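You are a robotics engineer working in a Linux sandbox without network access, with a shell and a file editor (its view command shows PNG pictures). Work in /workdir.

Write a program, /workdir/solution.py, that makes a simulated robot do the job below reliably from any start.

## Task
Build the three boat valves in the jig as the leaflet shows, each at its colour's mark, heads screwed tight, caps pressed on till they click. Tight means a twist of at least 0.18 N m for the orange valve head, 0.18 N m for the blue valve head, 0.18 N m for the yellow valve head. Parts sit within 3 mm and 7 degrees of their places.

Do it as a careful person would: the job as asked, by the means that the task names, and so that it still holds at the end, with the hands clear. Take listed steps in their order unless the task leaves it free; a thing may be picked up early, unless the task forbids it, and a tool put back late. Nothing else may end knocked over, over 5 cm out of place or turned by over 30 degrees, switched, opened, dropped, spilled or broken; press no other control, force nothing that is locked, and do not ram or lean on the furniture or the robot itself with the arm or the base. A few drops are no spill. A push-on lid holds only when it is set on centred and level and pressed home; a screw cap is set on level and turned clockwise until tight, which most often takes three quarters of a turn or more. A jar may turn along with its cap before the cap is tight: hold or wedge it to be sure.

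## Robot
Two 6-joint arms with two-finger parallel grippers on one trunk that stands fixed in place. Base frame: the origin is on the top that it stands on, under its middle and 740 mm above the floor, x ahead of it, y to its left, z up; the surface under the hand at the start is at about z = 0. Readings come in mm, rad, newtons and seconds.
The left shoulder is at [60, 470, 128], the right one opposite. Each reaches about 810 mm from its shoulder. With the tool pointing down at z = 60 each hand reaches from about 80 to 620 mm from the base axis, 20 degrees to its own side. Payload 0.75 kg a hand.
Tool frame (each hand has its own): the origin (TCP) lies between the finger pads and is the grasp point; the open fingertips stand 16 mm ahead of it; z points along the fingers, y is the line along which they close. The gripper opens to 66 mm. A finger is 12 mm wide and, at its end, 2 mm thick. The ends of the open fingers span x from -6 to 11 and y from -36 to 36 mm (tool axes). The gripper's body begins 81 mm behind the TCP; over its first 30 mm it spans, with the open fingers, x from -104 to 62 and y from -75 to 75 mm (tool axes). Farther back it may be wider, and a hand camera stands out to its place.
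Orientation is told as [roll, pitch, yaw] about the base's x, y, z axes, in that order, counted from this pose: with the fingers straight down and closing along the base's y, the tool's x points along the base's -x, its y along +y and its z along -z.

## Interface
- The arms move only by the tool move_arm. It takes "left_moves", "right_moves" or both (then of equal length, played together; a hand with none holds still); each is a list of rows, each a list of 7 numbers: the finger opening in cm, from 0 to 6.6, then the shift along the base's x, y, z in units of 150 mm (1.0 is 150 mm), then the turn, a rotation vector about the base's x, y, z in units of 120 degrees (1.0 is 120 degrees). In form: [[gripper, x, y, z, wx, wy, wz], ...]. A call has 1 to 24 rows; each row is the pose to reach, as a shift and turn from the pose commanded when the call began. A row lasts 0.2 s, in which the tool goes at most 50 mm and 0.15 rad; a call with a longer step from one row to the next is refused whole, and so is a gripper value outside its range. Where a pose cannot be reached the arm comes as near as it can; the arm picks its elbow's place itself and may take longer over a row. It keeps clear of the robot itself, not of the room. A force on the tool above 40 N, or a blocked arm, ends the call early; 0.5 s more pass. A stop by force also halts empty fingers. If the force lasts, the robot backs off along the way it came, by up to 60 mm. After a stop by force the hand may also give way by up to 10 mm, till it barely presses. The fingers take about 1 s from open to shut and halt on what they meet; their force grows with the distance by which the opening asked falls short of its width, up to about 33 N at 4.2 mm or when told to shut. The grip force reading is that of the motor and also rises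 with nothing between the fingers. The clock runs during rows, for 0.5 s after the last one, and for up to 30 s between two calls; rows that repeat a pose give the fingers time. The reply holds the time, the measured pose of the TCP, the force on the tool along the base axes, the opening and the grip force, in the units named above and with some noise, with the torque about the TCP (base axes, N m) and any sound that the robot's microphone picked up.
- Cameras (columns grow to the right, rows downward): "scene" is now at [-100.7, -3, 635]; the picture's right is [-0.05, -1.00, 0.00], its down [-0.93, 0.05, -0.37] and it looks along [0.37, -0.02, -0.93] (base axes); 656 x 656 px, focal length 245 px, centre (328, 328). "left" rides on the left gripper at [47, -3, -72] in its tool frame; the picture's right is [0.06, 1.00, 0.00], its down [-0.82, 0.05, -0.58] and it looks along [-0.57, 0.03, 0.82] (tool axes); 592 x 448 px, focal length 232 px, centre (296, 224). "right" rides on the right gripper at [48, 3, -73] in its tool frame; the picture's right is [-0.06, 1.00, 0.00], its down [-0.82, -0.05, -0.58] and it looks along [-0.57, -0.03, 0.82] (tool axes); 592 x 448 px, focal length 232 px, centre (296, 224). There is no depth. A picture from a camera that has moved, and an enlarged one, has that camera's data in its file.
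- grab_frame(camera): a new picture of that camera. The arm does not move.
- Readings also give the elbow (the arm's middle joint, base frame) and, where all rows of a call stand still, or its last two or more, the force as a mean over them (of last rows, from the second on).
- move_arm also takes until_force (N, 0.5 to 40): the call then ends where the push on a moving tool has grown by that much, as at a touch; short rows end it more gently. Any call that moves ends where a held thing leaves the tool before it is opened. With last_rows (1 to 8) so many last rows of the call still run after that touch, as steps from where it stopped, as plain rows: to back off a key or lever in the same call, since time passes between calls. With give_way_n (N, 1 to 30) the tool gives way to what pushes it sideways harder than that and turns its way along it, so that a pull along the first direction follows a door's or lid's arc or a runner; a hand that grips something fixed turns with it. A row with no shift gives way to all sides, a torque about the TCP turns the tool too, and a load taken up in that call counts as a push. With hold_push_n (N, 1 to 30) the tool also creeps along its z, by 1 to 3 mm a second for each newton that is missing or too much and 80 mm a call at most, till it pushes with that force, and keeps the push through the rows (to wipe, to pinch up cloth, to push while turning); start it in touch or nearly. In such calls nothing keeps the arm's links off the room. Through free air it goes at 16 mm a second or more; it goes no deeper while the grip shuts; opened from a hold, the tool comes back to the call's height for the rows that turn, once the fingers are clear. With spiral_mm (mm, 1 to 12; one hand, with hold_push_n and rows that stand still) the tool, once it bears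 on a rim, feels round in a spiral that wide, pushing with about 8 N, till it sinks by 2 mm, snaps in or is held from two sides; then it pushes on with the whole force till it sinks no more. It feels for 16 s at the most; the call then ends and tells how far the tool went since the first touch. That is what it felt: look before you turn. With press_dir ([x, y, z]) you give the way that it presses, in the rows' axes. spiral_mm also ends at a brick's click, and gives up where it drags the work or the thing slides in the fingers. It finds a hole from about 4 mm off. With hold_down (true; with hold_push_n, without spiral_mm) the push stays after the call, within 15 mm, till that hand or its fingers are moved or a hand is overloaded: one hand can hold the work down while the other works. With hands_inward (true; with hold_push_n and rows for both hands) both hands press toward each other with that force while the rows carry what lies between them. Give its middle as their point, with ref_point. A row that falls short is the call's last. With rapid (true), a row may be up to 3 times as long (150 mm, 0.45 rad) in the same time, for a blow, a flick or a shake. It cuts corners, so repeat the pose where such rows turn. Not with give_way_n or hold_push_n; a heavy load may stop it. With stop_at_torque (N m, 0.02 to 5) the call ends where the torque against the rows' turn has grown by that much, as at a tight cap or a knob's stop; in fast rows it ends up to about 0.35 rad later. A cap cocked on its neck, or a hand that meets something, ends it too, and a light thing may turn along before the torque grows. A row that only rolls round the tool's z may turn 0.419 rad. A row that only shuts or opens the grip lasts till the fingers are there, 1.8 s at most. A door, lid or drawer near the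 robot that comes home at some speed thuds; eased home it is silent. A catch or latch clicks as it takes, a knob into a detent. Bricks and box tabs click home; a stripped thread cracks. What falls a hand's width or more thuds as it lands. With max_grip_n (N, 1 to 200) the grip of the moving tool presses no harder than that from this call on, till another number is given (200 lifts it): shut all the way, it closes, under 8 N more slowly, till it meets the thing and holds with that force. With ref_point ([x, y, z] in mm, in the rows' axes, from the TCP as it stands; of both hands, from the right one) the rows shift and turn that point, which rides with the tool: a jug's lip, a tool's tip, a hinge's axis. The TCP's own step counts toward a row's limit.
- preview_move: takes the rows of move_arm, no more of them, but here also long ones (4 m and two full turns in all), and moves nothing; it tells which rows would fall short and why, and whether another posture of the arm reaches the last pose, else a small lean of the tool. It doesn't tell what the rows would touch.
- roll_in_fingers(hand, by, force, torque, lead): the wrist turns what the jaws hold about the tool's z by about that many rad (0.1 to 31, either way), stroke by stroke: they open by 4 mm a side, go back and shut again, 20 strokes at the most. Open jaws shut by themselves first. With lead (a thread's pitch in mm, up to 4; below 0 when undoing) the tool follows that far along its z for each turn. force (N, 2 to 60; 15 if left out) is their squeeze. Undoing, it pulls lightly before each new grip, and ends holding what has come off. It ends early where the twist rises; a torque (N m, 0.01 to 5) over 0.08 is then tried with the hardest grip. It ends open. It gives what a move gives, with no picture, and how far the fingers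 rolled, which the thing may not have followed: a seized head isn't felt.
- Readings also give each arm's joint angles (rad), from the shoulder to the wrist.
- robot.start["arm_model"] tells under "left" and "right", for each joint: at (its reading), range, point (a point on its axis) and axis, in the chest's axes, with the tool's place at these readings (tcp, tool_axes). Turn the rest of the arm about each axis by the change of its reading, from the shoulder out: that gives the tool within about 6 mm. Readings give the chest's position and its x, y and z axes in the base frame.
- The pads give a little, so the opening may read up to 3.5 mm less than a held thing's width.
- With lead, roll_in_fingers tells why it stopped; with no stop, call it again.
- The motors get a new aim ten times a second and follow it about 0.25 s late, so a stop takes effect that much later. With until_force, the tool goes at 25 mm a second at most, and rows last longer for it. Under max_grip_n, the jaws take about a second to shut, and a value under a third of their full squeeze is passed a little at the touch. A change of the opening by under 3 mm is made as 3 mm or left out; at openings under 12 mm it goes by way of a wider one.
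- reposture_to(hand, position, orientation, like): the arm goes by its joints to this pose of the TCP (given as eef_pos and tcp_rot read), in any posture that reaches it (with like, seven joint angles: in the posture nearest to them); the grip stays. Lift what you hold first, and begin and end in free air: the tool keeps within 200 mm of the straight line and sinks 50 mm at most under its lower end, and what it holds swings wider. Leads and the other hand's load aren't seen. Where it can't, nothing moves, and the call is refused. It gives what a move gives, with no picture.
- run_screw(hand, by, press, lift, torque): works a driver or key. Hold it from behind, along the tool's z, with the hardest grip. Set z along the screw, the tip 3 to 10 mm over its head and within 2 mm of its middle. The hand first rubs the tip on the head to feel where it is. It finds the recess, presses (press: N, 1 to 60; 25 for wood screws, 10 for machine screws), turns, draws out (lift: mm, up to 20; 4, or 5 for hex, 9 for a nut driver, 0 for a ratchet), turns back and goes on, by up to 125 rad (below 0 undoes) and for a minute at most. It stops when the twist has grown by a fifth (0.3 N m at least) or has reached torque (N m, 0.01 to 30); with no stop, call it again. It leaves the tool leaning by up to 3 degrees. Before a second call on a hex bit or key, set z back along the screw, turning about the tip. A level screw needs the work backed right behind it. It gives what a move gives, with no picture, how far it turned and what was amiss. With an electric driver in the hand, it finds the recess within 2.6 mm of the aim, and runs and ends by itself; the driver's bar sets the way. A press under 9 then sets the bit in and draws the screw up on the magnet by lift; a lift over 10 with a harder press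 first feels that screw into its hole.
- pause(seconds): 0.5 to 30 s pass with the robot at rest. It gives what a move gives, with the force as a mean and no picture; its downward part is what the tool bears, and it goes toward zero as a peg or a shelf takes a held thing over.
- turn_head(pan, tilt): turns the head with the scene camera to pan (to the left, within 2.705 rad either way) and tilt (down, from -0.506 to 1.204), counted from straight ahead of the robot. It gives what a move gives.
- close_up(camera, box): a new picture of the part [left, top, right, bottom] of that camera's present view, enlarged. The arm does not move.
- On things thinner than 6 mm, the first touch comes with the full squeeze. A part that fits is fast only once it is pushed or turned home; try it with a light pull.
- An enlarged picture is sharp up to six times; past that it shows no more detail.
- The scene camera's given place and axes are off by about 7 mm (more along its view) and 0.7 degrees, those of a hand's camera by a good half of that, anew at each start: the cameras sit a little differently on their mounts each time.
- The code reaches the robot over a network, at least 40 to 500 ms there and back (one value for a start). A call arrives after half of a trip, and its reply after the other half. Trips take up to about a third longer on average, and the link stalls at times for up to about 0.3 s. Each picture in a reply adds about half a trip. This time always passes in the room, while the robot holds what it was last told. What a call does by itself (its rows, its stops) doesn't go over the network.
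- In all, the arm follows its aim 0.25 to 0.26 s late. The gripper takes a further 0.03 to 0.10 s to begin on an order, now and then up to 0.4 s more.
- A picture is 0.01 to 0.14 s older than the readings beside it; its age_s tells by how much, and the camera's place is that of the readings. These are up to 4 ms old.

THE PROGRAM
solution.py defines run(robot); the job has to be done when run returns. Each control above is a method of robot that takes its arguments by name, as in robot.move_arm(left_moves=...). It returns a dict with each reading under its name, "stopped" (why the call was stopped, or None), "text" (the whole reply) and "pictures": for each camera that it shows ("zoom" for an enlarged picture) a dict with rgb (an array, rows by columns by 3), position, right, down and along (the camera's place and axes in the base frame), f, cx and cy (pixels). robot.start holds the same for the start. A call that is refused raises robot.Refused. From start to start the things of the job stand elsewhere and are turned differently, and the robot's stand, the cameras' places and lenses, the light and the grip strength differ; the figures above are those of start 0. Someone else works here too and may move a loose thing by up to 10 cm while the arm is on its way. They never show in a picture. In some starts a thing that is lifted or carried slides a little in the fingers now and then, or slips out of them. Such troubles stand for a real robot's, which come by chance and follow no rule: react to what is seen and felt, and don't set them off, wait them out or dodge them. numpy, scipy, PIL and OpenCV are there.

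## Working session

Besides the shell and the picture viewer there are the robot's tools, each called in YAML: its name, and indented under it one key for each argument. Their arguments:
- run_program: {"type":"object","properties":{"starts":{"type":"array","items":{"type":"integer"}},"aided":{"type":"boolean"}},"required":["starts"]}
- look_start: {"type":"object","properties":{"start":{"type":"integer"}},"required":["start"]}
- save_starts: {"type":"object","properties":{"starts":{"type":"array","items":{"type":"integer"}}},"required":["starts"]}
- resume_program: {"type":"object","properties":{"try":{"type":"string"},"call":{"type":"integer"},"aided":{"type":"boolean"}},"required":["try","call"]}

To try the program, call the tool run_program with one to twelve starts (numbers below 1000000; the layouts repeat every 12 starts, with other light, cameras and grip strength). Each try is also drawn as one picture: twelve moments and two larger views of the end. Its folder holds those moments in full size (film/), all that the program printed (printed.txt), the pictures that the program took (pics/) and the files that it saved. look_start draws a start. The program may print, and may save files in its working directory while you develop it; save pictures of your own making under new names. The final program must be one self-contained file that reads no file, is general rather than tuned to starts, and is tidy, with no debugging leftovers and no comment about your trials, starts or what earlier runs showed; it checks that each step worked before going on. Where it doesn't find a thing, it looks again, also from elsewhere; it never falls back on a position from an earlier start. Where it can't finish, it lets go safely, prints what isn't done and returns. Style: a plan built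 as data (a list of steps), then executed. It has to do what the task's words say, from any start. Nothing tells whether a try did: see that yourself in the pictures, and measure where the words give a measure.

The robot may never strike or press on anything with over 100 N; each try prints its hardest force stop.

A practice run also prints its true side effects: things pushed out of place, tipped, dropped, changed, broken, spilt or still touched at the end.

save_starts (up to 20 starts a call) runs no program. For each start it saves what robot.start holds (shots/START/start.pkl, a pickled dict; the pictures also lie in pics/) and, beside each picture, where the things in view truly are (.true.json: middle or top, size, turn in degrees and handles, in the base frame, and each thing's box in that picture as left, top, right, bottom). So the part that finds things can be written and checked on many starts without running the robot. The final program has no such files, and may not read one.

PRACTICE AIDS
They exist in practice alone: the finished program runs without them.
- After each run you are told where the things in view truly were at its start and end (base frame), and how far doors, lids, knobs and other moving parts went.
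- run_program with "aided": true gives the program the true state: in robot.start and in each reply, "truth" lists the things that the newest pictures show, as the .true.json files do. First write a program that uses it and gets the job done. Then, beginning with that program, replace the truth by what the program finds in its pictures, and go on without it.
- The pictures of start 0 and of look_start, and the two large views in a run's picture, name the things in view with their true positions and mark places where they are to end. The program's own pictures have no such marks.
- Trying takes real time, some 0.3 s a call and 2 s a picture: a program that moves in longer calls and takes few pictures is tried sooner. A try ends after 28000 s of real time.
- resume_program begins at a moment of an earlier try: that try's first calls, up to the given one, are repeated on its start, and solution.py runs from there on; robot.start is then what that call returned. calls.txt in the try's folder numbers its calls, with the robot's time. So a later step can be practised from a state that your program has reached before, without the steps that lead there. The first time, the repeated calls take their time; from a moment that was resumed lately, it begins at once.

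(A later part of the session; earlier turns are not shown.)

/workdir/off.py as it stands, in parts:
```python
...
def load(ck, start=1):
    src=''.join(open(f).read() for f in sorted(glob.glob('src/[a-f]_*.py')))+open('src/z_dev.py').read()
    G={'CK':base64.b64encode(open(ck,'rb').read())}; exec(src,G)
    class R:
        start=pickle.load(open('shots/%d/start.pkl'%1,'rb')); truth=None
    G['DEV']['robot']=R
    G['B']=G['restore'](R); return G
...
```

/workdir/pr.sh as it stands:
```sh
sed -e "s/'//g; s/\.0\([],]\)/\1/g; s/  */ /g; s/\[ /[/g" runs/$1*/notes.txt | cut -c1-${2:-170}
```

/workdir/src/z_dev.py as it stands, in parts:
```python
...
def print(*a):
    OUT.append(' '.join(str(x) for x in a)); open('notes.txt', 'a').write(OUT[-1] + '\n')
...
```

```bash
cd /workdir && sh pr.sh 020_start2 200 | grep -v -e "jig off" -e "jig sup" -e travel -e "held change" -e "base off" | awk '/===== base orange/{f=1} f' | head -135
```

```text
[43] ===== base orange
[45] #16 0.93 orange base sup 0.79 n 183 [380.7 276.48 -1.35] yaw 80.3 tilt 0.5 TRUE [382, 276, 17] yaw -100.0 tilt 0 err [-1.38 0.37 -1.35]
[47] #17 0.96 orange base sup 0.71 n 219 [380.86 276.04 -1.24] yaw 80.2 tilt 0.6 TRUE [382, 276, 17] yaw -100.0 tilt 0 err [-1.31 0.08 -1.24]
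[49] settle [-1.87 -0.57 -1.05]
[51] settle [0.46 -0.43 1.17]
[52] gripped 34.1 26.4
[54] #18 held orange base sup 0.78 n 218 [379.92 275.57 38.89] yaw 80.1 tilt 0.1 TRUE [381, 275, 57] yaw -100.0 tilt 0 err [-1.11 0.57 -1.11]
[57] #19 held orange base sup 0.78 n 218 [269.91 95.94 36.86] yaw 91.3 tilt 0.4 TRUE [272, 96, 55] yaw -89.0 tilt 0 err [-2.19 -0.12 -1.14]
[61] press 4.5/0/1.0 2.5/0/0.7 -0.7/0/1.6 [0.2 -1.1 1.6]
[69] press 6.2/1/0.7 5.1/2/0.2 2.9/1/0.9 2.3/2/2.1 1.8/3/1.6 -0.5/2/1.4 [3. -3.6 0.4]
[79] press 5.0/0/1.9 4.5/1/1.8 4.4/3/0.7 4.2/5/0.5 3.0/5/1.5 2.6/7/1.1 2.4/8/0.7 [1.5 -1.6 0.8]
[88] press 11.1/2/2.0 7.9/0/0.3 6.1/1/1.6 5.7/3/1.2 5.3/5/0.9 3.2/5/0.9 3.0/7/0.9 2.7/9/1.0 [1.5 -3.1 1.6]
[89] set orange base 2.675425057248681
[92] #22 orange base sup 0.70 n 203 [267.27 95.16 13.57] yaw 90.2 tilt 0.2 TRUE [270, 95, 30] yaw -90.0 tilt 0 err [-2.72 0.1 0.57]
[92] #23 top orange base sup 0.76 n 203 [267.35 95.14 13.23] yaw 90.3 tilt 0.2 TRUE [270, 95, 30] yaw -90.0 tilt 0 err [-2.68 0.1 0.23]
[92] top off [0.09 -0.02 -0.33 -0.05 -0.16 0.13] [(base, [270, 95, 30], -90, 0)]
[92] ===== base blue
[95] #24 0.92 blue base sup 0.75 n 193 [381.28 -40.17 -0.24] yaw 97.7 tilt 0.5 TRUE [383, -41, 17] yaw -83.0 tilt 0 err [-1.86 0.8 -0.24]
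[97] #25 0.97 blue base sup 0.73 n 233 [381.39 -40.26 0.37] yaw 97.8 tilt 0.7 TRUE [383, -41, 17] yaw -83.0 tilt 0 err [-1.78 0.63 0.37]
[99] settle [-0.9 -1.22 -0.87]
[101] settle [-1.62 0.29 -1.58]
[103] settle [1.55 0.19 4.42]
[105] settle [0.37 -0.11 0.92]
[106] gripped 34.1 25.6
[108] #26 held blue base sup 0.73 n 221 [383.38 -41.22 36.69] yaw 97.7 tilt 0.2 TRUE [385, -43, 54] yaw -83.0 tilt 0 err [-1.65 1.83 -0.31]
[111] #27 held blue base sup 0.70 n 223 [270.99 -2.93 36.85] yaw 89.8 tilt 0.3 TRUE [273, -3, 55] yaw -91.0 tilt 0 err [-2.09 0.1 -1.15]
[114] press 1.0/0/2.2 -2.3/0/1.0 [2. 6.1 -1. ]
[121] press 6.4/1/1.4 5.9/3/0.6 5.6/4/0.2 5.7/6/0.4 2.1/5/0.7 0.7/5/0.8 0.6/7/0.7 [-0.9 0.5 8. ]
[122] set blue base 0.6471297544825134
[125] #30 blue base sup 0.69 n 209 [267.43 -0.55 12.55] yaw 89.7 tilt 0.3 TRUE [270, 0, 30] yaw -90.0 tilt 0 err [-2.64 -0.55 -0.45]
[125] #31 top blue base sup 0.72 n 210 [267.46 -0.53 12.48] yaw 89.6 tilt 0.4 TRUE [270, 0, 30] yaw -90.0 tilt 0 err [-2.67 -0.53 -0.52]
[125] top off [0.02 0.03 -0.07 0.01 -0.16 -0.05] [(base, [270, 0, 30], -90, 0)]
[125] ===== base yellow
[128] #32 0.93 yellow base sup 0.81 n 185 [355.34 77.22 -0.75] yaw 100.9 tilt 0.4 TRUE [358, 77, 17] yaw 100.0 tilt 0 err [-2.76 0.27 -0.75]
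[130] #33 0.95 yellow base sup 0.75 n 225 [355.29 77.19 -0.85] yaw 100.6 tilt 0.3 TRUE [358, 77, 17] yaw 100.0 tilt 0 err [-2.79 0.23 -0.85]
[132] settle [-0.84 1.37 -0.91]
[134] settle [0.15 0.91 1.69]
[136] settle [-0. -0.37 0.63]
[137] gripped 33.7 26.5
[139] #34 held yellow base sup 0.84 n 218 [356.61 76.94 38.53] yaw 100.3 tilt 0.4 TRUE [359, 77, 56] yaw 100.0 tilt 0 err [-2.31 -0.15 -0.47]
[142] #35 held yellow base sup 0.71 n 218 [135.2 50.5 33.86] yaw 45.1 tilt 0.1 TRUE [139, 52, 52] yaw 45.0 tilt 0 err [-3.8 -1.48 -1.14]
[148] press 8.1/0/0.5 4.9/0/1.4 3.4/1/0.6 3.3/3/0.4 3.3/6/0.3 [0. -0.3 12.2]
[155] #36 0.94 yellow base sup 0.84 n 188 [136.79 49.06 -1.92] yaw 44.9 tilt 0.7 TRUE [139, 50, 17] yaw 45.0 tilt 0 err [-2.41 -0.93 -1.92]
[157] #37 0.95 yellow base sup 0.81 n 227 [136.84 48.75 -1.74] yaw 45.0 tilt 0.4 TRUE [139, 50, 17] yaw 45.0 tilt 0 err [-2.27 -1.25 -1.74]
[159] settle [-0.51 -0.18 1.4 ]
[160] gripped 33.8 25.9
[162] #38 held yellow base sup 0.80 n 216 [137.17 48. 36.61] yaw 45.1 tilt 0.3 TRUE [140, 49, 56] yaw 45.0 tilt 0 err [-2.88 -0.94 -2.39]
[165] #39 held yellow base sup 0.81 n 216 [269.49 -95.68 36.35] yaw 90.0 tilt 0.2 TRUE [270, -96, 53] yaw 90.0 tilt 0 err [-0.58 0.32 0.35]
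[170] press 3.7/0/0.6 2.2/0/0.6 0.9/0/0.7 -1.5/0/0.8 [1.4 2.3 2.7]
[176] press 7.6/2/0.5 5.6/2/1.7 3.4/2/1.7 1.5/2/1.6 1.2/4/1.7 1.2/7/1.7 [-1. -0.3 11.2]
[177] set yellow base 1.2413703303545418
[180] #42 yellow base sup 0.77 n 200 [269.26 -95.61 12.95] yaw 90.9 tilt 0.2 TRUE [271, -95, 30] yaw 90.0 tilt 0 err [-1.7 -0.59 -0.05]
[180] #43 top yellow base sup 0.77 n 202 [269.25 -95.61 12.87] yaw 91.0 tilt 0.1 TRUE [271, -95, 30] yaw 90.0 tilt 0 err [-1.72 -0.58 -0.13]
[180] top off [-0.01 -0. -0.09 -0.01 -0.05 0.03] [(base, [271, -95, 30], 90, 0)]
[180] ===== poppet orange
[184] #44 0.95 white poppet sup 0.88 n 41 [232.8 325.4 0.38] yaw -0.0 tilt 1.1 TRUE [234, 326, 13] yaw -1.0 tilt 0 err [-1.38 -0.43 0.38]
[186] #45 0.94 white poppet sup 0.91 n 54 [233. 325.41 0.26] yaw -0.0 tilt 1.3 TRUE [234, 326, 13] yaw -1.0 tilt 0 err [-1.22 -0.38 0.25]
[188] settle [0.68 0.52 -0.91]
[189] gripped 10.9 13.1
[191] #46 held white poppet sup 0.78 n 37 [233.81 324.88 43.23] yaw -0.1 tilt 1.3 TRUE [235, 326, 56] yaw 0.0 tilt 1 err [-1.42 -0.95 0.23]
[194] #47 held white poppet sup 0.86 n 36 [267.58 92.74 66.51] yaw -29.7 tilt 0.2 TRUE [271, 94, 79] yaw -30.0 tilt 0 err [-3.37 -1.29 0.51]
[194] #49 orange base sup 0.73 n 160 [266.74 94.27 13.64] yaw 90.0 tilt 0.1 TRUE [270, 95, 30] yaw -90.0 tilt 0 err [-3.22 -0.75 0.64]
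[196] press 0.2/0/1.4 [-2.5 4.3 0.5]
[200] press 1.3/0/0.5 -0.9/0/0.5 [-1. 0.7 1. ]
[206] press 11.7/0/0.4 9.3/0/0.5 7.0/0/0.8 3.0/0/1.0 1.0/1/0.2 0.3/3/0.3 [-0.4 -0.6 8.5]
[207] set white poppet 0.27992667001171867
[210] #51 orange base sup 0.15 n 189 [267.45 94.77 13.59] yaw 90.0 tilt 0.1 TRUE [271, 94, 65] yaw -90.0 tilt 3 err [-3.53 0.75 -34.41]
orange poppet: the orange valve does not look as it should
[216] survey [(white poppet, [140, 132], 0.96), (blue head, [191, -182], 0.95), (orange head, [413, -153], 0.95), (yellow head, [420, -251], 0.94), (white poppet, [395, 415], 0.93), (yellow cap, [166,
[216] ===== poppet blue
[219] #52 0.19 white poppet sup 0.00 n 42 [-103.82 -565.94 0.34] yaw -0.0 tilt 0.1 TRUE [341, -109, 9] yaw 5.0 tilt 106 err [-444.83 -456.93 4.34]
blue poppet: the white poppet is not where it was
[226] survey [(white poppet, [140, 133], 0.95), (blue head, [191, -182], 0.95), (orange head, [413, -153], 0.95), (yellow head, [420, -251], 0.93), (white poppet, [395, 415], 0.93), (yellow cap, [166,
[229] #53 0.19 white poppet sup 0.00 n 43 [-103.64 -563.48 0.35] yaw -0.0 tilt 0.0 TRUE [341, -109, 9] yaw 5.0 tilt 106 err [-444.65 -454.48 4.35]
blue poppet: the white poppet is not where it was
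[236] survey [(white poppet, [140, 132], 0.96), (orange head, [413, -153], 0.95), (blue head, [191, -182], 0.95), (yellow head, [420, -251], 0.93), (white poppet, [395, 414], 0.92), (yellow cap, [166,
[238] #54 0.95 white poppet sup 0.88 n 42 [138.54 131.55 -0.04] yaw 0.0 tilt 0.9 TRUE [141, 133, 13] yaw -99.0 tilt 0 err [-2.45 -1.24 -0.04]
[240] #55 0.95 white poppet sup 0.83 n 53 [138.17 131.16 -0.35] yaw -0.0 tilt 1.5 TRUE [141, 133, 13] yaw -99.0 tilt 0 err [-2.89 -1.51 -0.35]
[242] settle [1.16 -0.27 -0.67]
[243] gripped 10.8 13.2
[245] #56 held white poppet sup 0.84 n 38 [140.01 130.51 42.92] yaw 0.4 tilt 0.6 TRUE [143, 132, 56] yaw -99.0 tilt 0 err [-3.06 -1.36 -0.09]
[248] #57 held white poppet sup 0.87 n 39 [265.69 -2.18 64.89] yaw 14.9 tilt 0.5 TRUE [269, -2, 78] yaw -84.0 tilt 0 err [-3.4 -0.22 -0.11]
[248] #59 blue base sup 0.66 n 158 [265.97 -0.93 13.33] yaw 90.3 tilt 0.0 TRUE [270, 0, 30] yaw -90.0 tilt 0 err [-4.02 -0.94 0.33]
[253] press 0.8/0/0.3 0.8/1/1.0 0.5/3/1.3 -0.8/3/0.8 [0.6 -1.6 0.4]
[261] press 13.2/0/1.1 12.3/1/1.3 8.1/0/0.6 6.3/1/0.5 4.4/1/0.4 2.2/2/1.0 0.2/2/0.8 [-1.9 3.8 3.5]
[262] set white poppet 0.1931817555820885
[265] #61 blue base sup 0.67 n 192 [266.73 -1.21 13.2 ] yaw 89.9 tilt 0.1 TRUE [270, -1, 30] yaw -90.0 tilt 0 err [-3.25 -0.21 0.2 ]
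[265] #62 top white poppet sup 0.88 n 24 [267.52 -1.45 13.22] yaw 89.9 tilt 0.1 TRUE [271, -1, 46] yaw -84.0 tilt 0 err [-3.46 -0.45 -19.78]
[265] top off [0.8 -0.24 0.02 -0.01 0.03 0. ] [(base, [270, -1, 30], -90, 0), (poppet, [271, -1, 46], -84, 0)]
[265] ===== poppet yellow
[267] #63 0.96 white poppet sup 0.92 n 39 [398.57 415.43 -0.5 ] yaw -0.0 tilt 1.0 TRUE [399, 415, 13] yaw 161.0 tilt 0 err [-0.64 0.49 -0.5 ]
[269] #64 0.95 white poppet sup 0.85 n 53 [398.62 415.39 -0.65] yaw -0.0 tilt 1.7 TRUE [399, 415, 13] yaw 161.0 tilt 0 err [-0.74 0.51 -0.66]
[271] settle [-0.64 -0.04 0.16]
[272] gripped 10.8 13.8
[274] #65 held white poppet sup 0.94 n 32 [400.86 414.45 43.18] yaw 0.2 tilt 0.9 TRUE [402, 414, 57] yaw 161.0 tilt 1 err [-1.34 0.47 -0.82]
[278] #66 held white poppet sup 0.62 n 32 [165.63 4.24 34.7 ] yaw -74.8 tilt 0.2 TRUE [170, 5, 48] yaw 86.0 tilt 0 err [-4.41 -0.79 -0.3 ]
[285] press 7.7/0/0.6 6.6/1/1.1 5.8/2/0.9 3.8/2/0.5 3.8/5/0.4 3.7/7/0.3 [-1.1 0.3 7.8]
[292] #67 0.93 white poppet sup 0.80 n 41 [167.43 4.91 -0.76] yaw -74.7 tilt 0.9 TRUE [169, 6, 13] yaw 85.0 tilt 0 err [-1.68 -1.26 -0.76]
[294] #68 0.95 white poppet sup 0.89 n 54 [167.55 4.77 -0.68] yaw -74.7 tilt 1.3 TRUE [169, 6, 13] yaw 85.0 tilt 0 err [-1.58 -1.5 -0.68]
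[296] settle [-1.39 -1.79 -2.06]
[298] settle [-0.62 -0.52 0.62]
[299] gripped 10.8 13.7
[301] #69 held white poppet sup 0.75 n 32 [167.53 4.09 42.5 ] yaw -74.7 tilt 0.2 TRUE [170, 5, 56] yaw 85.0 tilt 0 err [-2.5 -0.94 -0.5 ]
[304] #70 held white poppet sup 0.88 n 32 [268.99 -98.89 60.65] yaw -89.2 tilt 0.5 TRUE [271, -99, 73] yaw 71.0 tilt 1 err [-1.98 0.21 0.65]
[304] #72 yellow base sup 0.83 n 144 [269.11 -95.61 13.63] yaw 90.8 tilt 0.1 TRUE [271, -95, 30] yaw 90.0 tilt 0 err [-1.86 -0.58 0.63]
[308] press 2.5/0/1.3 1.4/1/2.5 0.0/1/2.1 [1.9 3.7 0.2]
[318] press 6.6/0/0.7 6.2/1/0.6 4.7/2/0.6 3.7/2/0.8 2.9/3/0.5 0.6/2/0.5 0.6/4/1.3 -2.6/2/0.9 [0.9 1.1 1.4]
[325] press 12.4/1/0.4 9.6/1/1.1 6.4/0/1.1 3.8/0/0.6 2.2/1/0.6 0.9/3/0.5 0.8/6/0.5 [-1.8 -0.9 9. ]
[326] set white poppet 0.75527240449928
[329] #74 yellow base sup 0.69 n 182 [268.85 -95.71 13.9 ] yaw 90.6 tilt 0.1 TRUE [270, -96, 30] yaw 90.0 tilt 0 err [-1.13 0.32 0.9 ]
[329] #75 top white poppet sup 1.00 n 23 [269.05 -96.01 13.9 ] yaw 90.6 tilt 0.1 TRUE [271, -96, 46] yaw 71.0 tilt 0 err [-1.93 0.01 -19.1 ]
[329] top off [0.21 -0.3 -0. 0.02 -0. 0. ] [(poppet, [271, -96, 46], 71, 0), (base, [270, -96, 30], 90, 0)]
[329] ===== seal orange
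[332] #76 0.75 black seal sup 0.97 n 87 [202.02 263.44 -0.2 ] yaw -0.0 tilt 1.7 TRUE [204, 264, 4] yaw -75.0 tilt 0 err [-1.88 -0.62 -0.2 ]
[334] #77 0.70 black seal sup 0.93 n 108 [201.96 262.97 0.03] yaw -0.0 tilt 2.0 TRUE [204, 264, 4] yaw -75.0 tilt 0 err [-1.94 -1.14 0.02]
[336] settle [-0.71 0.82 -0.7 ]
[337] gripped 5.5 14.1
[339] #78 held black seal sup 1.00 n 91 [201.67 259.33 45.51] yaw 0.2 tilt 1.1 TRUE [203, 261, 49] yaw -74.0 tilt 1 err [-1.37 -1.6 0.51]
[342] #79 held black seal sup 0.92 n 92 [268.16 94.74 64.03] yaw -14.7 tilt 0.1 TRUE [271, 96, 68] yaw -85.0 tilt 0 err [-2.84 -1.26 0.03]
[342] #81 orange base sup 0.00 n 84 [267.07 94.6 13.92] yaw 90.4 tilt 0.3 TRUE [268, 58, 37] yaw -165.0 tilt 0 err [-0.86 36.56 -6.08]
orange seal: the orange valve does not look as it should
[346] #82 held black seal sup 1.00 n 92 [150.63 35.9 32.43] yaw -30.1 tilt 0.2 TRUE [154, 38, 37] yaw -100.0 tilt 0 err [-3.37 -2.12 -0.57]
[352] press 6.4/0/1.9 3.5/0/1.0 3.4/2/1.0 3.3/5/1.0 3.3/7/1.0 [-0.4 1. 14. ]
[359] survey [(blue head, [192, -182], 0.95), (orange head, [414, -154], 0.95), (yellow head, [420, -251], 0.94), (yellow cap, [166, -335], 0.91), (blue cap, [589, -303], 0.9), (orange cap, [361, -398
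[362] #83 0.77 black seal sup 1.00 n 87 [149.29 33.6 -0.69] yaw -0.0 tilt 1.6 TRUE [153, 35, 4] yaw -100.0 tilt 0 err [-3.65 -1.5 -0.69]
[364] #84 0.73 black seal sup 0.95 n 109 [148.93 33.87 -0.27] yaw -0.0 tilt 1.8 TRUE [153, 35, 4] yaw -100.0 tilt 0 err [-4.01 -1.24 -0.27]
[366] settle [0.09 0.91 -1.32]
[367] gripped 5.5 13.7
[369] #85 held black seal sup 1.00 n 91 [147.78 32.1 39.06] yaw 0.1 tilt 0.2 TRUE [151, 34, 43] yaw -100.0 tilt 0 err [-3.23 -1.9 0.06]
[372] #86 held black seal sup 0.96 n 92 [269.01 94.55 63.02] yaw 15.8 tilt 0.3 TRUE [272, 96, 67] yaw -84.0 tilt 0 err [-3. -1.47 0.02]
[372] #88 orange base sup 0.00 n 89 [267.01 94.56 13.83] yaw 90.5 tilt 0.4 TRUE [268, 58, 37] yaw -165.0 tilt 0 err [-0.89 36.49 -6.18]
orange seal: the orange valve does not look as it should
[376] #89 held black seal sup 1.00 n 92 [152.24 35.87 34.16] yaw 0.3 tilt 0.3 TRUE [156, 37, 38] yaw -100.0 tilt 1 err [-3.77 -1.11 0.16]
[382] press 8.2/0/0.8 5.1/0/0.4 3.8/1/0.3 3.8/3/0.4 3.8/6/0.4 [0.3 1.9 13. ]
[389] survey [(blue head, [192, -182], 0.95), (orange head, [414, -154], 0.95), (yellow head, [420, -251], 0.94), (yellow cap, [166, -335], 0.91), (blue cap, [589, -303], 0.9), (orange cap, [361, -398
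```

```bash
cd /workdir && sh pr.sh 020_start2 230 | grep -v -e "jig off" -e "jig sup" -e travel -e "held change" -e "base off" -e survey | awk '/===== seal blue/{f=1} f' | grep -v -e "#.* 0\.[0-9][0-9] [a-z]* [a-z]* sup" -e "gripped" | cut -c1-230 | head -150
```

```text
[448] ===== seal blue
[455] settle [-0.98 -0.53 -0.77]
[458] #106 held black seal sup 0.86 n 93 [91.18 -35.38 42.5 ] yaw -0.1 tilt 0.2 TRUE [93, -34, 48] yaw 152.0 tilt 1 err [-1.82 -1.4 -1.5 ]
[461] #107 held black seal sup 0.83 n 93 [268.43 -0.79 65.98] yaw -14.4 tilt 0.1 TRUE [270, -1, 69] yaw 137.0 tilt 1 err [-1.58 0.21 0.98]
[461] #109 blue base sup 0.65 n 82 [268.47 -0.22 13.95] yaw 90.4 tilt 0.0 TRUE [270, -1, 30] yaw -90.0 tilt 0 err [-1.52 0.77 0.95]
[465] press 3.7/0/1.2 0.5/0/0.3 -1.8/0/0.9 [0.7 0.7 1.1]
[469] press 1.5/0/0.2 0.4/0/0.3 0.3/2/0.3 0.2/3/0.3 [-1.6 -3. 4.8]
[470] set black seal 0.22719244925590232
[473] #111 blue base sup 0.63 n 163 [268.98 -0.76 13.72] yaw 91.5 tilt 0.1 TRUE [270, 0, 30] yaw -91.0 tilt 0 err [-1.01 -0.79 0.72]
[473] #112 top black seal sup 0.97 n 99 [269.06 -0.82 13.62] yaw 91.5 tilt 0.1 TRUE [271, -1, 49] yaw 137.0 tilt 4 err [-1.94 0.18 -31.38]
[473] top off [0.08 -0.05 -0.09 -0. -0.02 -0. ] [(seal, [271, -1, 49], 137, 4), (base, [270, 0, 30], -91, 0), (poppet, [271, -1, 46], -84, 0)]
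[476] #114 blue base sup 0.57 n 193 [268.21 -0.42 14. ] yaw 89.4 tilt 0.1 TRUE [270, 0, 30] yaw -91.0 tilt 0 err [-1.81 -0.45 1. ]
[501] press 16.2/0/1.4 14.5/0/1.3 14.3/1/1.2 14.1/3/1.1 14.0/4/1.1 14.0/5/1.0 13.7/7/0.8 13.5/8/0.5 12.5/8/0.3 12.3/10/0.3 11.8/11/0.4 11.6/12/0.5 11.1/13/0.4 9.9/13/0.7 8.7/14/0.9 8.0/14/0.8 5.9/14/1.0 5.4/15/1.0 3.7/15/0.8 2.1/1
[502] pushed black seal 0.5795289904096705 0
[504] #116 blue base sup 0.73 n 235 [267.22 -0.33 13.92] yaw 89.1 tilt 0.2 TRUE [269, 0, 30] yaw -91.0 tilt 0 err [-1.83 -0.34 0.92]
[504] #117 top black seal sup 0.72 n 85 [267.14 -0.36 13.78] yaw 89.1 tilt 0.2 TRUE [269, 0, 35] yaw 137.0 tilt 0 err [-1.87 -0.36 -17.22]
[504] top off [-0.07 -0.03 -0.14 -0.01 -0.03 -0. ] [(seal, [269, 0, 35], 137, 0), (base, [269, 0, 30], -91, 0), (poppet, [270, -1, 46], -85, 0)]
[504] ===== seal yellow
[511] settle [-0.68 0.23 0.73]
[514] #120 held black seal sup 0.95 n 94 [153.28 32.6 40.16] yaw -0.1 tilt 0.3 TRUE [155, 34, 45] yaw -99.0 tilt 0 err [-1.72 -1.38 -0.84]
[517] #121 held black seal sup 0.84 n 94 [269.36 -95.78 65.54] yaw -14.2 tilt 0.2 TRUE [271, -96, 69] yaw -113.0 tilt 0 err [-1.65 0.23 0.54]
[517] #123 yellow base sup 0.72 n 89 [269.1 -96.13 14.21] yaw 88.9 tilt 0.1 TRUE [270, -96, 30] yaw 90.0 tilt 0 err [-0.86 -0.14 1.21]
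[521] press 2.8/0/0.7 1.3/0/0.2 0.1/0/0.1 [0.9 1. 2.3]
[526] press 3.5/0/0.3 1.7/0/0.6 1.5/2/0.6 1.3/3/0.6 1.2/5/0.8 [2.2 3.2 8.6]
[527] set black seal 1.1954608441026835
[530] #125 yellow base sup 0.64 n 165 [268.31 -97.34 14.17] yaw 88.8 tilt 0.2 TRUE [269, -96, 30] yaw 90.0 tilt 0 err [-0.65 -1.37 1.17]
[530] #126 top black seal sup 0.79 n 99 [268.32 -97.39 14.1 ] yaw 88.8 tilt 0.2 TRUE [270, -97, 47] yaw -117.0 tilt 8 err [-1.67 -0.4 -28.9 ]
[530] top off [0.02 -0.05 -0.07 0.05 -0.01 -0.02] [(poppet, [269, -96, 46], 70, 0), (seal, [270, -97, 47], -117, 8), (base, [269, -96, 30], 90, 0)]
[533] #128 yellow base sup 0.43 n 199 [268.09 -95.56 14.29] yaw 89.8 tilt 0.2 TRUE [269, -96, 30] yaw 90.0 tilt 0 err [-0.93 0.5 1.29]
yellow seal: the yellow valve does not look as it should
[542] #130 yellow base sup 0.46 n 190 [268.06 -95.37 14.53] yaw 89.7 tilt 0.2 TRUE [269, -96, 30] yaw 90.0 tilt 0 err [-0.93 0.7 1.53]
[567] press 17.6/0/1.7 15.4/0/0.6 13.1/0/0.8 11.3/0/0.8 9.8/0/0.7 8.3/0/1.4 7.3/1/0.3 7.1/2/0.1 5.7/3/0.3 3.5/2/0.7 3.5/4/1.4 3.0/5/1.2 3.0/7/1.0 2.8/9/0.9 2.8/11/0.8 2.7/13/0.6 2.6/15/0.5 2.5/17/0.4 2.4/18/0.3 2.3/20/0.2 1.9/22/0
[568] pushed black seal 1.5842655288582748 0
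[570] #132 yellow base sup 0.52 n 222 [267.94 -95.42 14.48] yaw 90.2 tilt 0.2 TRUE [269, -95, 30] yaw 90.0 tilt 0 err [-1.1 -0.37 1.48]
[570] #133 top black seal sup 0.32 n 77 [268.88 -97.02 14.53] yaw 90.2 tilt 0.2 TRUE [269, -97, 43] yaw -113.0 tilt 21 err [-0.13 -0.01 -24.47]
[570] top off [0.94 -1.6 0.05 0.02 0.01 0. ] [(poppet, [269, -95, 46], 65, 0), (seal, [269, -97, 43], -113, 21), (base, [269, -95, 30], 90, 0)]
[570] ===== head blue
[577] settle [0.22 0.38 0.45]
[580] #136 held blue head sup 0.73 n 175 [191.52 -183.56 42.75] yaw -0.1 tilt 0.7 TRUE [192, -182, 56] yaw 107.0 tilt 0 err [-0.56 -1.71 0.75]
[583] #137 held blue head sup 0.72 n 170 [270.05 -2.2 64.36] yaw 0.0 tilt 0.7 TRUE [273, -1, 77] yaw 107.0 tilt 1 err [-2.81 -1.09 1.36]
[583] #139 blue base sup 0.92 n 72 [267.42 -0.53 13.74] yaw 89.7 tilt 0.2 TRUE [269, 0, 30] yaw -91.0 tilt 0 err [-1.56 -0.57 0.74]
[590] press 2.6/0/1.8 3.0/2/1.2 2.2/3/1.5 1.2/3/1.0 0.5/4/1.1 -1.8/3/1.0 [-1.8 -4. -0.1]
[596] press 1.8/1/1.3 1.4/1/0.9 1.5/2/0.1 1.5/3/0.2 1.4/4/0.2 [0.4 1.9 3. ]
[597] set blue head 1.3873473778726009
[600] #141 blue base sup 0.84 n 196 [268.1 -0.78 13.83] yaw 90.5 tilt 0.2 TRUE [270, -1, 30] yaw -90.0 tilt 0 err [-1.91 0.16 0.83]
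[600] #142 top blue head sup 0.84 n 146 [268.07 -0.86 13.86] yaw 90.6 tilt 0.2 TRUE [270, -1, 59] yaw 106.0 tilt 0 err [-1.94 0.09 -31.14]
[600] top off [-0.03 -0.08 0.03 -0. -0.01 0.02] [(seal, [270, -1, 35], 137, 0), (base, [270, -1, 30], -90, 0), (poppet, [270, 0, 46], -84, 0), (head, [270, -1, 59], 106, 0)]
[603] #144 blue base sup 0.74 n 229 [268.36 -0.93 13.93] yaw 90.1 tilt 0.2 TRUE [270, -1, 30] yaw -90.0 tilt 0 err [-1.65 0.01 0.93]
[606] settle [-0.38 0.92 2.13]
[608] settle [-0.04 -0.54 -0.24]
[610] stroke 4.794000020365393 [268.16 -1.12 60.89] [-0.04 0. 0.04] [1.3 3.1 4.6]
[615] settle [-0.37 1.15 0.44]
[617] settle [-0.73 -1.34 -0.76]
[619] settle [0.53 0.16 1.15]
[621] stroke 9.590000047456837 [267.65 -1.01 61.4 ] [0.11 -0.06 0.02] [-0.8 -1.2 2.6]
[626] settle [-0.95 0.18 -2.16]
[628] settle [1.26 -1.51 -0.56]
[630] settle [-1.26 0.05 -0.68]
[632] settle [0.04 -0.04 3.35]
[634] STOPPED stopped in row 13 (right hand): the torque grew by the amount asked; the commanded pose is now the measured one
[634] TEXT [stopped in row 13 (right hand): the torque grew by the amount asked; the commanded pose is now the measured one]
[636] tighten 0.022 -0.08 0.03
[637] tighten 0.031 0.00 0.03
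[638] tighten 0.036 -0.01 0.03
[639] tighten 0.040 0.06 0.03
[640] tighten 0.039 0.01 0.03
[641] tighten 0.048 0.11 0.03
[642] tighten 0.067 0.27 0.03
[643] tighten 0.080 0.37 0.03
[644] stroke 12.81500010814603 [267.43 -0.2 60.5 ] [-0.13 0.01 0.06] [1. 2.4 -0.1]
[647] #146 blue base sup 0.80 n 200 [267.72 -0.27 13.83] yaw 90.3 tilt 0.2 TRUE [270, 0, 30] yaw -90.0 tilt 0 err [-2.33 -0.26 0.83]
[647] #147 top blue head sup 0.78 n 151 [267.65 -0.16 13.78] yaw 90.3 tilt 0.3 TRUE [270, 0, 53] yaw 100.0 tilt 0 err [-2.41 -0.16 -25.22]
[647] top off [-0.07 0.11 -0.05 0.02 -0.09 -0.01] [(seal, [270, 0, 35], 137, 0), (base, [270, 0, 30], -90, 0), (poppet, [270, 1, 46], -84, 0), (head, [270, 0, 53], 100, 0)]
[647] ===== head yellow
[653] settle [0.89 0.26 -0.09]
[656] #150 held yellow head sup 0.80 n 175 [420.86 -250.26 41.42] yaw -0.1 tilt 0.0 TRUE [422, -252, 54] yaw -90.0 tilt 0 err [-1.13 1.74 1.42]
[659] #151 held yellow head sup 0.69 n 173 [268.69 -97.51 63. ] yaw 30.4 tilt 0.5 TRUE [271, -97, 77] yaw -60.0 tilt 0 err [-2.26 -0.39 -0.01]
[659] #153 yellow base sup 0.99 n 69 [267.95 -95.9 13.92] yaw 90.5 tilt 0.2 TRUE [269, -95, 30] yaw 90.0 tilt 0 err [-1. -0.86 0.92]
[664] press 3.3/2/1.7 3.9/5/0.8 4.1/7/0.6 4.9/10/0.3 [1.9 3.9 3.3]
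[674] press 3.7/0/1.3 2.9/1/1.3 2.5/2/1.1 2.5/4/1.1 2.4/6/1.1 2.1/8/1.0 1.7/9/0.8 [2.8 5.1 5.7]
[682] press 2.6/0/1.0 1.3/0/1.1 0.6/1/1.1 0.5/3/1.1 0.3/5/1.2 [0.5 -0.4 4.6]
[694] press 7.6/1/0.7 7.5/3/0.6 4.9/2/2.5 4.7/3/1.2 4.5/5/1.4 3.5/6/0.3 2.6/6/0.7 1.3/7/0.5 1.1/8/0.4 [-0.4 -1.1 4.9]
[701] press 5.2/1/0.2 4.9/2/0.3 4.9/3/0.3 4.8/5/0.3 4.7/6/0.1 4.5/7/0.6 [0.7 1.9 4.1]
[702] set yellow head 4.460605725740692
yellow head: the yellow head does not go into place
[706] #154 held yellow head sup 0.66 n 177 [121.73 -26.66 32.91] yaw 60.0 tilt 0.1 TRUE [123, -25, 49] yaw -31.0 tilt 3 err [-1.28 -1.68 -2.09]
[713] press 9.2/0/0.7 5.4/0/1.1 3.2/0/0.3 2.5/2/0.6 2.4/4/0.6 2.3/7/0.6 [0.1 2. 7.8]
[728] settle [-0.43 1.01 -0.77]
[731] #157 held yellow head sup 0.80 n 169 [120.36 -25.84 37.29] yaw -0.0 tilt 0.1 TRUE [122, -23, 52] yaw -31.0 tilt 0 err [-1.61 -2.84 -0.71]
[734] #158 held yellow head sup 0.60 n 169 [266.05 -95.24 65. ] yaw -14.2 tilt 0.4 TRUE [268, -94, 77] yaw -45.0 tilt 1 err [-1.9 -1.15 2. ]
[734] #160 yellow base sup 0.92 n 74 [268.23 -95.82 14.01] yaw 90.4 tilt 0.2 TRUE [269, -96, 30] yaw 90.0 tilt 0 err [-0.73 0.19 1.01]
[741] press 3.9/0/0.6 2.7/0/0.9 1.8/1/0.9 1.7/3/0.8 1.6/5/0.8 0.2/5/1.2 [-0.3 -0.9 3. ]
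[748] press 4.0/0/0.2 2.8/1/0.8 1.3/1/0.8 -0.0/1/0.6 [0.3 1. 4.5]
[753] press 4.3/1/0.6 4.2/2/0.5 4.1/3/0.3 4.0/5/0.3 4.0/6/0.3 [0.2 1.7 7.9]
[754] set yellow head 3.950340312688894
yellow head: the yellow head does not go into place
[758] #161 held yellow head sup 0.47 n 174 [122.79 -26.14 33.71] yaw -0.3 tilt 0.4 TRUE [124, -24, 49] yaw -31.0 tilt 5 err [-1.15 -2.24 -1.29]
[764] press 6.9/0/1.5 4.0/0/1.9 2.9/1/0.3 2.4/3/0.7 2.4/6/0.7 [0. -0.6 14.9]
[779] settle [-0.6 -1.05 -1.56]
[782] #164 held yellow head sup 0.74 n 165 [121.24 -24.6 38.93] yaw -0.2 tilt 0.3 TRUE [123, -22, 54] yaw -31.0 tilt 0 err [-1.79 -2.66 -1.07]
[785] #165 held yellow head sup 0.70 n 164 [269.15 -96.95 63.4 ] yaw -14.4 tilt 0.8 TRUE [271, -96, 77] yaw -45.0 tilt 1 err [-1.81 -0.75 0.4 ]
[785] #167 yellow base sup 0.82 n 72 [268.17 -95.79 13.75] yaw 90.5 tilt 0.2 TRUE [269, -96, 30] yaw 90.0 tilt 0 err [-0.78 0.21 0.75]
[790] press 1.4/0/2.1 0.8/1/2.1 0.6/3/1.6 -0.5/4/1.3 [-1.2 -1.2 3.5]
[798] press 3.4/0/0.6 3.2/2/2.4 1.8/2/0.7 1.9/4/0.7 -0.1/3/1.2 [0.7 1.2 -1.4]
[804] press 2.1/0/1.0 0.7/0/0.2 -0.2/1/0.8 [0. 0.1 1.8]
[809] press 3.0/0/1.2 2.0/1/0.2 -0.7/0/1.1 [-0.1 0.5 1.8]
[813] press 1.4/0/1.8 -0.7/0/0.5 [-1.6 -2.1 1.2]
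[819] press 3.5/1/0.5 3.4/2/1.1 3.4/3/1.0 2.5/4/0.3 2.5/5/0.2 2.4/6/0.1 [0.2 1.5 2.3]
[820] set yellow head 2.4336562946810574
[823] #169 yellow base sup 0.58 n 208 [269.04 -96.01 13.88] yaw 90.1 tilt 0.2 TRUE [271, -96, 30] yaw 90.0 tilt 0 err [-1.94 -0.06 0.88]
[823] #170 top yellow head sup 0.55 n 154 [268.87 -96.29 13.93] yaw 90.1 tilt 0.3 TRUE [270, -96, 60] yaw -45.0 tilt 4 err [-1.13 -0.36 -32.07]
[823] top off [-0.17 -0.28 0.04 0.16 -0.1 0.01] [(poppet, [270, -95, 46], 69, 0), (seal, [270, -96, 41], -112, 7), (base, [271, -96, 30], 90, 0), (head, [270, -96, 60], -45, 4)]
[826] #172 yellow base sup 0.48 n 227 [269.16 -96.28 13.97] yaw 89.2 tilt 0.2 TRUE [271, -96, 30] yaw 90.0 tilt 0 err [-1.77 -0.3 0.97]
[829] settle [0.37 -1.5 -1.52]
[831] settle [-0.15 0.45 1.66]
[833] settle [0.38 -0.13 -0.02]
[835] stroke 4.815000059996914 [267.74 -95.62 62.14] [0.1 -0.14 0.06] [-1.9 -2. 2.2]
[840] settle [0.48 0.2 -2.72]
[842] settle [0.27 -0.33 2.27]
[844] settle [-1.33 -0.23 0.36]
[846] settle [0.16 0.19 0.37]
[848] stroke 9.626999933269113 [267.8 -96.09 60.34] [0.08 -0.07 0.11] [-1.2 -1.9 3. ]
[853] settle [0.08 0.31 -1.63]
[855] settle [0.23 0.81 1.97]
[857] settle [-0.02 -0.42 0.95]
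[859] STOPPED stopped in row 16 (right hand): the torque grew by the amount asked; the commanded pose is now the measured one
[859] TEXT [stopped in row 16 (right hand): the torque grew by the amount asked; the commanded pose is now the measured one]
[861] tighten 0.029 -0.16 0.08
[862] tighten 0.044 0.02 0.08
[863] tighten 0.043 0.01 0.08
[864] tighten 0.044 0.04 0.08
[865] tighten 0.043 0.03 0.08
[866] tighten 0.049 0.12 0.08
[867] tighten 0.056 0.16 0.08
[868] tighten 0.068 0.25 0.08
[869] tighten 0.051 0.13 0.08
[870] tighten 0.059 0.21 0.08
[871] tighten 0.067 0.30 0.08
[872] tighten 0.059 0.28 0.08
[873] tighten 0.065 0.24 0.08
[874] tighten 0.055 0.22 0.08
[874] stroke 13.846999924382896 [259.46 -91.93 59.33] [-0.01 0.07 0.22] [-3.2 -0.1 0.3]
[879] settle [-0.63 0.42 -1.22]
[881] STOPPED stopped in row 2 (right hand): the torque grew by the amount asked; the commanded pose is now the measured one
[881] TEXT [stopped in row 2 (right hand): the torque grew by the amount asked; the commanded pose is now the measured one]
[883] tighten 0.024 -0.03 0.08
[884] tighten 0.019 -0.03 0.08
[885] tighten 0.027 0.04 0.08
[886] tighten 0.023 -0.03 0.08
[887] tighten 0.027 0.01 0.08
```

```bash
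cd /workdir && sh pr.sh 020_start2 420 | grep -v -e "jig off" -e "jig sup" -e travel -e "held change" -e "base off" -e survey | awk '/^\[887\]/{f=1} f' | grep -v -e "#.* 0\.[0-9][0-9] [a-z]* [a-z]* sup" -e "base sup" -e settle | head -70; python3 - <<'E'
import pickle, numpy as np
np.set_printoptions(precision=2, suppress=True, linewidth=200)
L=pickle.load(open('/workdir/runs/020_start2/log.pkl','rb'))
for e in L:
    if 856<=e['n']<=876 or 632<=e['n']<=645:
        r=e['reply']
        if 'right_eef_pos' in r: print(e['n'], r['right_eef_pos'], r['right_tcp_rot'], r['right_grip_width'], r['right_grip_force'], r['right_torque'], r.get('right_contact_force'), r.get('heard'))
E
```

```text
[887] tighten 0.027 0.01 0.08
[888] tighten 0.030 0.13 0.08
[889] tighten 0.039 0.12 0.08
[890] tighten 0.033 0.10 0.08
[891] tighten 0.042 0.20 0.08
[892] tighten 0.045 0.23 0.08
[893] tighten 0.046 0.27 0.08
[894] tighten 0.052 0.24 0.08
[895] tighten 0.049 0.29 0.08
[896] tighten 0.057 0.38 0.08
[896] stroke 14.113999902531951 [272.48 -94.25 62.5 ] [-0.08 0.08 0.38] [5.4 4.5 3.7]
[909] STOPPED stopped in row 2 (right hand): the torque grew by the amount asked; the commanded pose is now the measured one
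[909] TEXT [stopped in row 2 (right hand): the torque grew by the amount asked; the commanded pose is now the measured one]
[911] tighten 0.023 -0.14 0.08
[912] tighten 0.031 0.01 0.08
[913] tighten 0.039 0.01 0.08
[914] tighten 0.041 0.05 0.08
[915] tighten 0.037 0.07 0.08
[916] tighten 0.050 0.15 0.08
[917] tighten 0.066 0.34 0.08
[918] tighten 0.079 0.47 0.08
[919] stroke 14.267999905987638 [267.93 -95.7 61.26] [-0.07 0.01 0.01] [-1.7 -1.2 0.2]
[922] #175 top yellow head sup 0.73 n 143 [270.11 -95.19 13.77] yaw 89.4 tilt 0.5 TRUE [271, -95, 53] yaw -92.0 tilt 0 err [-0.98 -0.1 -25.23]
[922] top off [0.08 0.08 -0.14 0.02 -0.03 0.01] [(poppet, [271, -95, 46], 67, 0), (seal, [271, -96, 35], -125, 0), (base, [271, -95, 30], 89, 0), (head, [271, -95, 53], -92, 0)]
[922] ===== cap blue
[932] gripped 34.2 12.8
[934] #178 held blue cap sup 0.89 n 73 [590.06 -301.13 40.85] yaw -0.0 tilt 0.1 TRUE [590, -304, 47] yaw 35.0 tilt 0 err [0.05 2.89 1.85]
[938] #179 held blue cap sup 0.78 n 73 [267.91 -2.25 84.59] yaw 150.1 tilt 0.4 TRUE [270, -2, 93] yaw -175.0 tilt 0 err [-2.11 -0.2 -0.41]
[944] press 6.8/0/0.5 4.5/0/0.8 3.2/0/0.9 0.5/0/0.2 -1.6/0/0.3 [2.1 4.8 0.7]
[949] press 7.3/0/0.9 5.0/0/0.5 1.2/0/0.1 0.3/2/0.4 -0.2/4/0.7 [-0.8 -0.2 9.3]
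[950] set blue cap -0.20121814889429857
[953] #184 top blue cap sup 0.95 n 73 [268.39 -0.02 13.42] yaw 89.9 tilt 0.1 TRUE [271, 0, 64] yaw -175.0 tilt 0 err [-2.61 -0.04 -42.58]
[953] top off [-0. 0.22 -0.14 0.01 -0.01 0. ] [(seal, [270, 0, 35], 137, 0), (base, [271, 0, 30], -91, 0), (poppet, [270, 0, 46], -84, 0), (head, [271, 0, 53], 100, 0), (cap, [271, 0, 64], -175, 0)]
[966] press 7.5/0/0.9 6.1/0/0.2 4.7/0/0.6 4.1/1/0.4 4.0/3/0.9 1.9/2/0.4 2.0/4/0.4 1.9/5/0.4 1.9/7/0.7 [1.3 1.8 3.4]
[967] pushed blue cap 1.908153898354584 0
[969] #189 top blue cap sup 0.83 n 54 [268.21 -0.01 13.86] yaw 89.4 tilt 0.3 TRUE [270, -1, 64] yaw -175.0 tilt 0 err [-1.83 0.97 -42.14]
[969] top off [-0.14 -0.14 -0.01 -0.03 -0.05 0.01] [(seal, [270, 0, 35], 137, 0), (base, [271, 0, 30], -91, 0), (poppet, [270, 0, 46], -84, 0), (head, [271, 0, 53], 100, 0), (cap, [270, -1, 64], -175, 0)]
[969] ===== cap yellow
[978] gripped 34.1 13.0
[980] #192 held yellow cap sup 0.96 n 72 [167.38 -334.28 40.14] yaw 0.1 tilt 0.8 TRUE [167, -333, 49] yaw -151.0 tilt 1 err [0.31 -1.37 -0.86]
[983] #193 held yellow cap sup 0.85 n 72 [271.1 -94.41 88.46] yaw 15.7 tilt 0.2 TRUE [273, -94, 96] yaw -135.0 tilt 0 err [-1.89 -0.44 0.46]
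[986] press 1.7/0/1.1 -1.2/0/0.2 [0.2 1.3 1. ]
[993] press 11.4/2/0.4 9.0/2/0.9 6.1/2/1.1 3.2/1/0.9 1.5/2/0.9 1.0/5/1.0 0.8/8/1.0 [-0.2 0.7 10.1]
[994] set yellow cap 0.8082199918528659
[997] #198 top yellow cap sup 0.97 n 69 [268.74 -95.6 13.76] yaw 90.1 tilt 0.1 TRUE [271, -95, 64] yaw -135.0 tilt 0 err [-2.25 -0.61 -42.24]
[997] top off [-0.05 -0.05 -0.09 0.01 -0.01 -0. ] [(poppet, [271, -95, 46], 67, 0), (seal, [271, -96, 35], -124, 0), (base, [271, -95, 30], 90, 0), (head, [271, -95, 53], -92, 0), (cap, [271, -95, 64], -135, 0)]
[1007] press 6.8/0/0.3 4.0/0/0.4 2.1/0/0.8 2.0/2/0.6 2.0/4/0.3 1.9/6/0.5 [-0.9 -1. 6.3]
[1008] pushed yellow cap 1.9176930887810784 0
[1010] #203 top yellow cap sup 0.88 n 56 [268.49 -95.68 14.19] yaw 90.3 tilt 0.2 TRUE [270, -96, 64] yaw -135.0 tilt 0 err [-1.53 0.34 -41.81]
[1010] top off [-0.07 -0.23 0.05 -0.02 -0.04 0.01] [(poppet, [271, -95, 46], 68, 0), (seal, [270, -96, 35], -124, 0), (base, [270, -96, 30], 90, 0), (head, [270, -96, 53], -91, 0), (cap, [270, -96, 64], -135, 0)]
632 [271.4, -2.7, 62.3] [-0.019, -0.01, -2.555] 66.0 0.0 [-0.07, 0.08, -0.02] [0.3, 0.9, 1.9] None
633 [270.2, -2.3, 59.7] [-0.021, -0.012, -2.554] 48.2 12.5 [0.11, 0.04, 0.0] [0.4, 1.1, 4.8] None
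634 [271.1, -1.9, 57.0] [0.033, 0.0, 0.552] 48.6 12.3 [-0.19, 0.01, -0.23] [1.0, 2.7, -0.3] None
635 [271.1, -1.9, 57.0] [0.033, 0.0, 0.553] 48.1 25.4 [0.19, -0.1, -0.27] [-0.4, -1.6, -2.5] None
636 [271.0, -1.9, 57.1] [0.033, 0.002, 0.552] 48.1 25.1 [0.21, -0.12, -0.08] [-0.1, -1.4, -2.6] None
637 [271.0, -2.0, 57.2] [0.033, 0.002, 0.543] 48.1 25.2 [0.16, -0.08, 0.0] [-0.4, -1.3, -2.4] None
638 [270.8, -2.3, 57.2] [0.031, 0.003, 0.527] 48.1 24.8 [0.15, -0.09, -0.01] [-2.5, -3.7, -2.2] None
639 [270.7, -2.3, 57.3] [0.028, 0.004, 0.513] 48.1 25.0 [0.19, -0.11, 0.06] [-2.2, -3.6, -1.5] None
640 [270.8, -1.9, 57.3] [0.03, 0.002, 0.492] 48.1 25.0 [-0.15, 0.02, 0.01] [2.0, 3.8, -1.0] None
641 [270.7, -1.9, 57.3] [0.03, 0.002, 0.484] 48.1 25.1 [0.17, -0.05, 0.11] [-0.2, -1.5, -2.2] None
642 [270.7, -1.9, 57.3] [0.028, 0.002, 0.48] 48.1 24.6 [0.21, -0.03, 0.27] [-0.5, -2.5, -2.5] None
643 [270.5, -1.9, 57.1] [0.026, 0.002, 0.476] 48.1 25.3 [0.21, -0.02, 0.37] [-0.5, -2.5, -2.7] None
644 [270.5, -1.8, 57.1] [0.028, 0.001, 0.503] 48.1 25.2 [-0.13, 0.01, 0.06] [1.0, 2.4, -0.1] None
645 [270.4, -1.6, 57.0] [0.03, 0.001, 0.504] 66.0 0.1 [-0.12, -0.01, -0.02] [1.7, 3.1, -0.4] None
856 [270.9, -97.5, 66.5] [-0.018, -0.025, -2.63] 65.7 0.0 [0.0, -0.07, -0.02] [1.1, 1.2, -2.4] None
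857 [271.4, -98.0, 60.7] [-0.021, -0.024, -2.636] 65.7 0.1 [-0.14, 0.04, 0.02] [0.3, 0.5, 1.4] None
858 [270.0, -97.5, 59.8] [-0.019, -0.021, -2.635] 48.2 10.6 [-0.13, 0.1, -0.04] [0.6, 1.8, 5.8] None
859 [264.0, -95.4, 56.4] [0.023, 0.005, -0.32] 47.5 9.9 [-0.14, 0.03, -0.22] [-4.1, -1.3, 3.2] None
860 [264.0, -95.5, 56.4] [0.023, 0.009, -0.312] 47.1 24.8 [-0.29, 0.07, -0.25] [-3.0, 0.8, 3.8] None
861 [263.9, -95.5, 56.4] [0.025, 0.009, -0.312] 47.1 25.1 [-0.28, 0.07, -0.16] [-2.6, 0.8, 4.0] None
862 [263.9, -95.5, 56.4] [0.024, 0.009, -0.318] 47.1 25.0 [0.04, 0.04, 0.02] [-3.0, -1.3, 1.6] None
863 [263.7, -95.3, 56.5] [0.024, 0.01, -0.339] 46.9 24.2 [-0.02, 0.11, 0.01] [-3.0, -0.1, 0.3] None
864 [263.8, -95.2, 56.5] [0.025, 0.01, -0.358] 46.9 24.3 [-0.04, 0.11, 0.04] [-0.9, 1.4, -0.6] None
865 [263.8, -95.3, 56.5] [0.024, 0.01, -0.379] 46.9 24.6 [0.0, 0.12, 0.03] [-1.1, 1.6, 0.1] None
866 [263.9, -95.2, 56.5] [0.024, 0.011, -0.391] 46.9 24.9 [-0.03, 0.08, 0.12] [-1.5, 1.9, 0.2] None
867 [263.7, -95.1, 56.6] [0.025, 0.009, -0.401] 46.8 24.3 [0.0, 0.08, 0.16] [-2.8, -0.6, 1.0] None
868 [263.5, -95.0, 56.6] [0.025, 0.009, -0.41] 46.8 24.5 [-0.03, 0.11, 0.25] [-2.8, -0.5, 1.9] None
869 [262.8, -94.9, 56.7] [0.024, 0.009, -0.442] 46.1 22.3 [-0.02, 0.12, 0.13] [-3.0, 0.2, 1.1] None
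870 [262.6, -94.7, 56.8] [0.025, 0.009, -0.454] 46.0 22.3 [0.0, 0.14, 0.21] [-2.6, 0.1, -0.1] None
871 [262.4, -94.6, 56.8] [0.024, 0.007, -0.464] 46.0 21.9 [-0.04, 0.11, 0.3] [-2.6, 1.0, -0.5] None
872 [262.1, -93.9, 56.5] [0.025, 0.005, -0.489] 45.8 21.7 [-0.06, 0.14, 0.28] [-2.5, 1.0, 0.2] None
873 [261.9, -93.7, 56.6] [0.025, 0.005, -0.503] 45.5 20.6 [-0.07, 0.14, 0.24] [-1.9, 2.5, 0.1] None
874 [261.6, -93.3, 56.6] [0.024, 0.005, -0.531] 45.1 25.0 [-0.01, 0.07, 0.22] [-3.2, -0.1, 0.3] None
875 [269.7, -97.8, 56.7] [0.026, 0.002, -0.572] 66.0 0.0 [0.0, 0.03, 0.0] [-0.6, 0.7, -0.2] None
876 [270.4, -95.0, 69.9] [0.043, 0.003, -0.571] 66.0 0.1 [0.04, -0.1, 0.01] [-0.1, 0.9, -3.0] None
```

```bash
cd /workdir && cat crop.py && ls runs/020_start2 | head -20 && python3 crop.py 3 runs/020_start2/t126.jpg runs/020_start2/t130.jpg runs/020_start2/t133.jpg runs/020_start2/t112.jpg runs/020_start2/t114.jpg runs/020_start2/t117.jpg
```

```text
import sys, glob, numpy as np
from PIL import Image, ImageDraw
# crop.py cols files... : brightened centre crops
cols=int(sys.argv[1]); ims=[]
for f in sys.argv[2:]:
    im=Image.open(f).convert('RGB').crop((146,20,446,300)).resize((450,420),Image.LANCZOS)
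    im=Image.fromarray((255*(np.array(im)/255)**0.7).astype(np.uint8)); ImageDraw.Draw(im).text((3,3),f.split('/')[-1],fill=(255,0,255)); ims.append(np.array(im))
while len(ims)%cols: ims.append(ims[0]*0)
Image.fromarray(np.vstack([np.hstack(ims[i:i+cols]) for i in range(0,len(ims),cols)])).save('/workdir/pics/m.png')
calls.txt
ck_125.pkl
ck_180.pkl
ck_216.pkl
ck_226.pkl
ck_236.pkl
ck_265.pkl
ck_329.pkl
ck_359.pkl
ck_389.pkl
ck_418.pkl
ck_43.pkl
ck_448.pkl
ck_504.pkl
ck_539.pkl
ck_570.pkl
ck_647.pkl
ck_721.pkl
ck_772.pkl
ck_92.pkl
```

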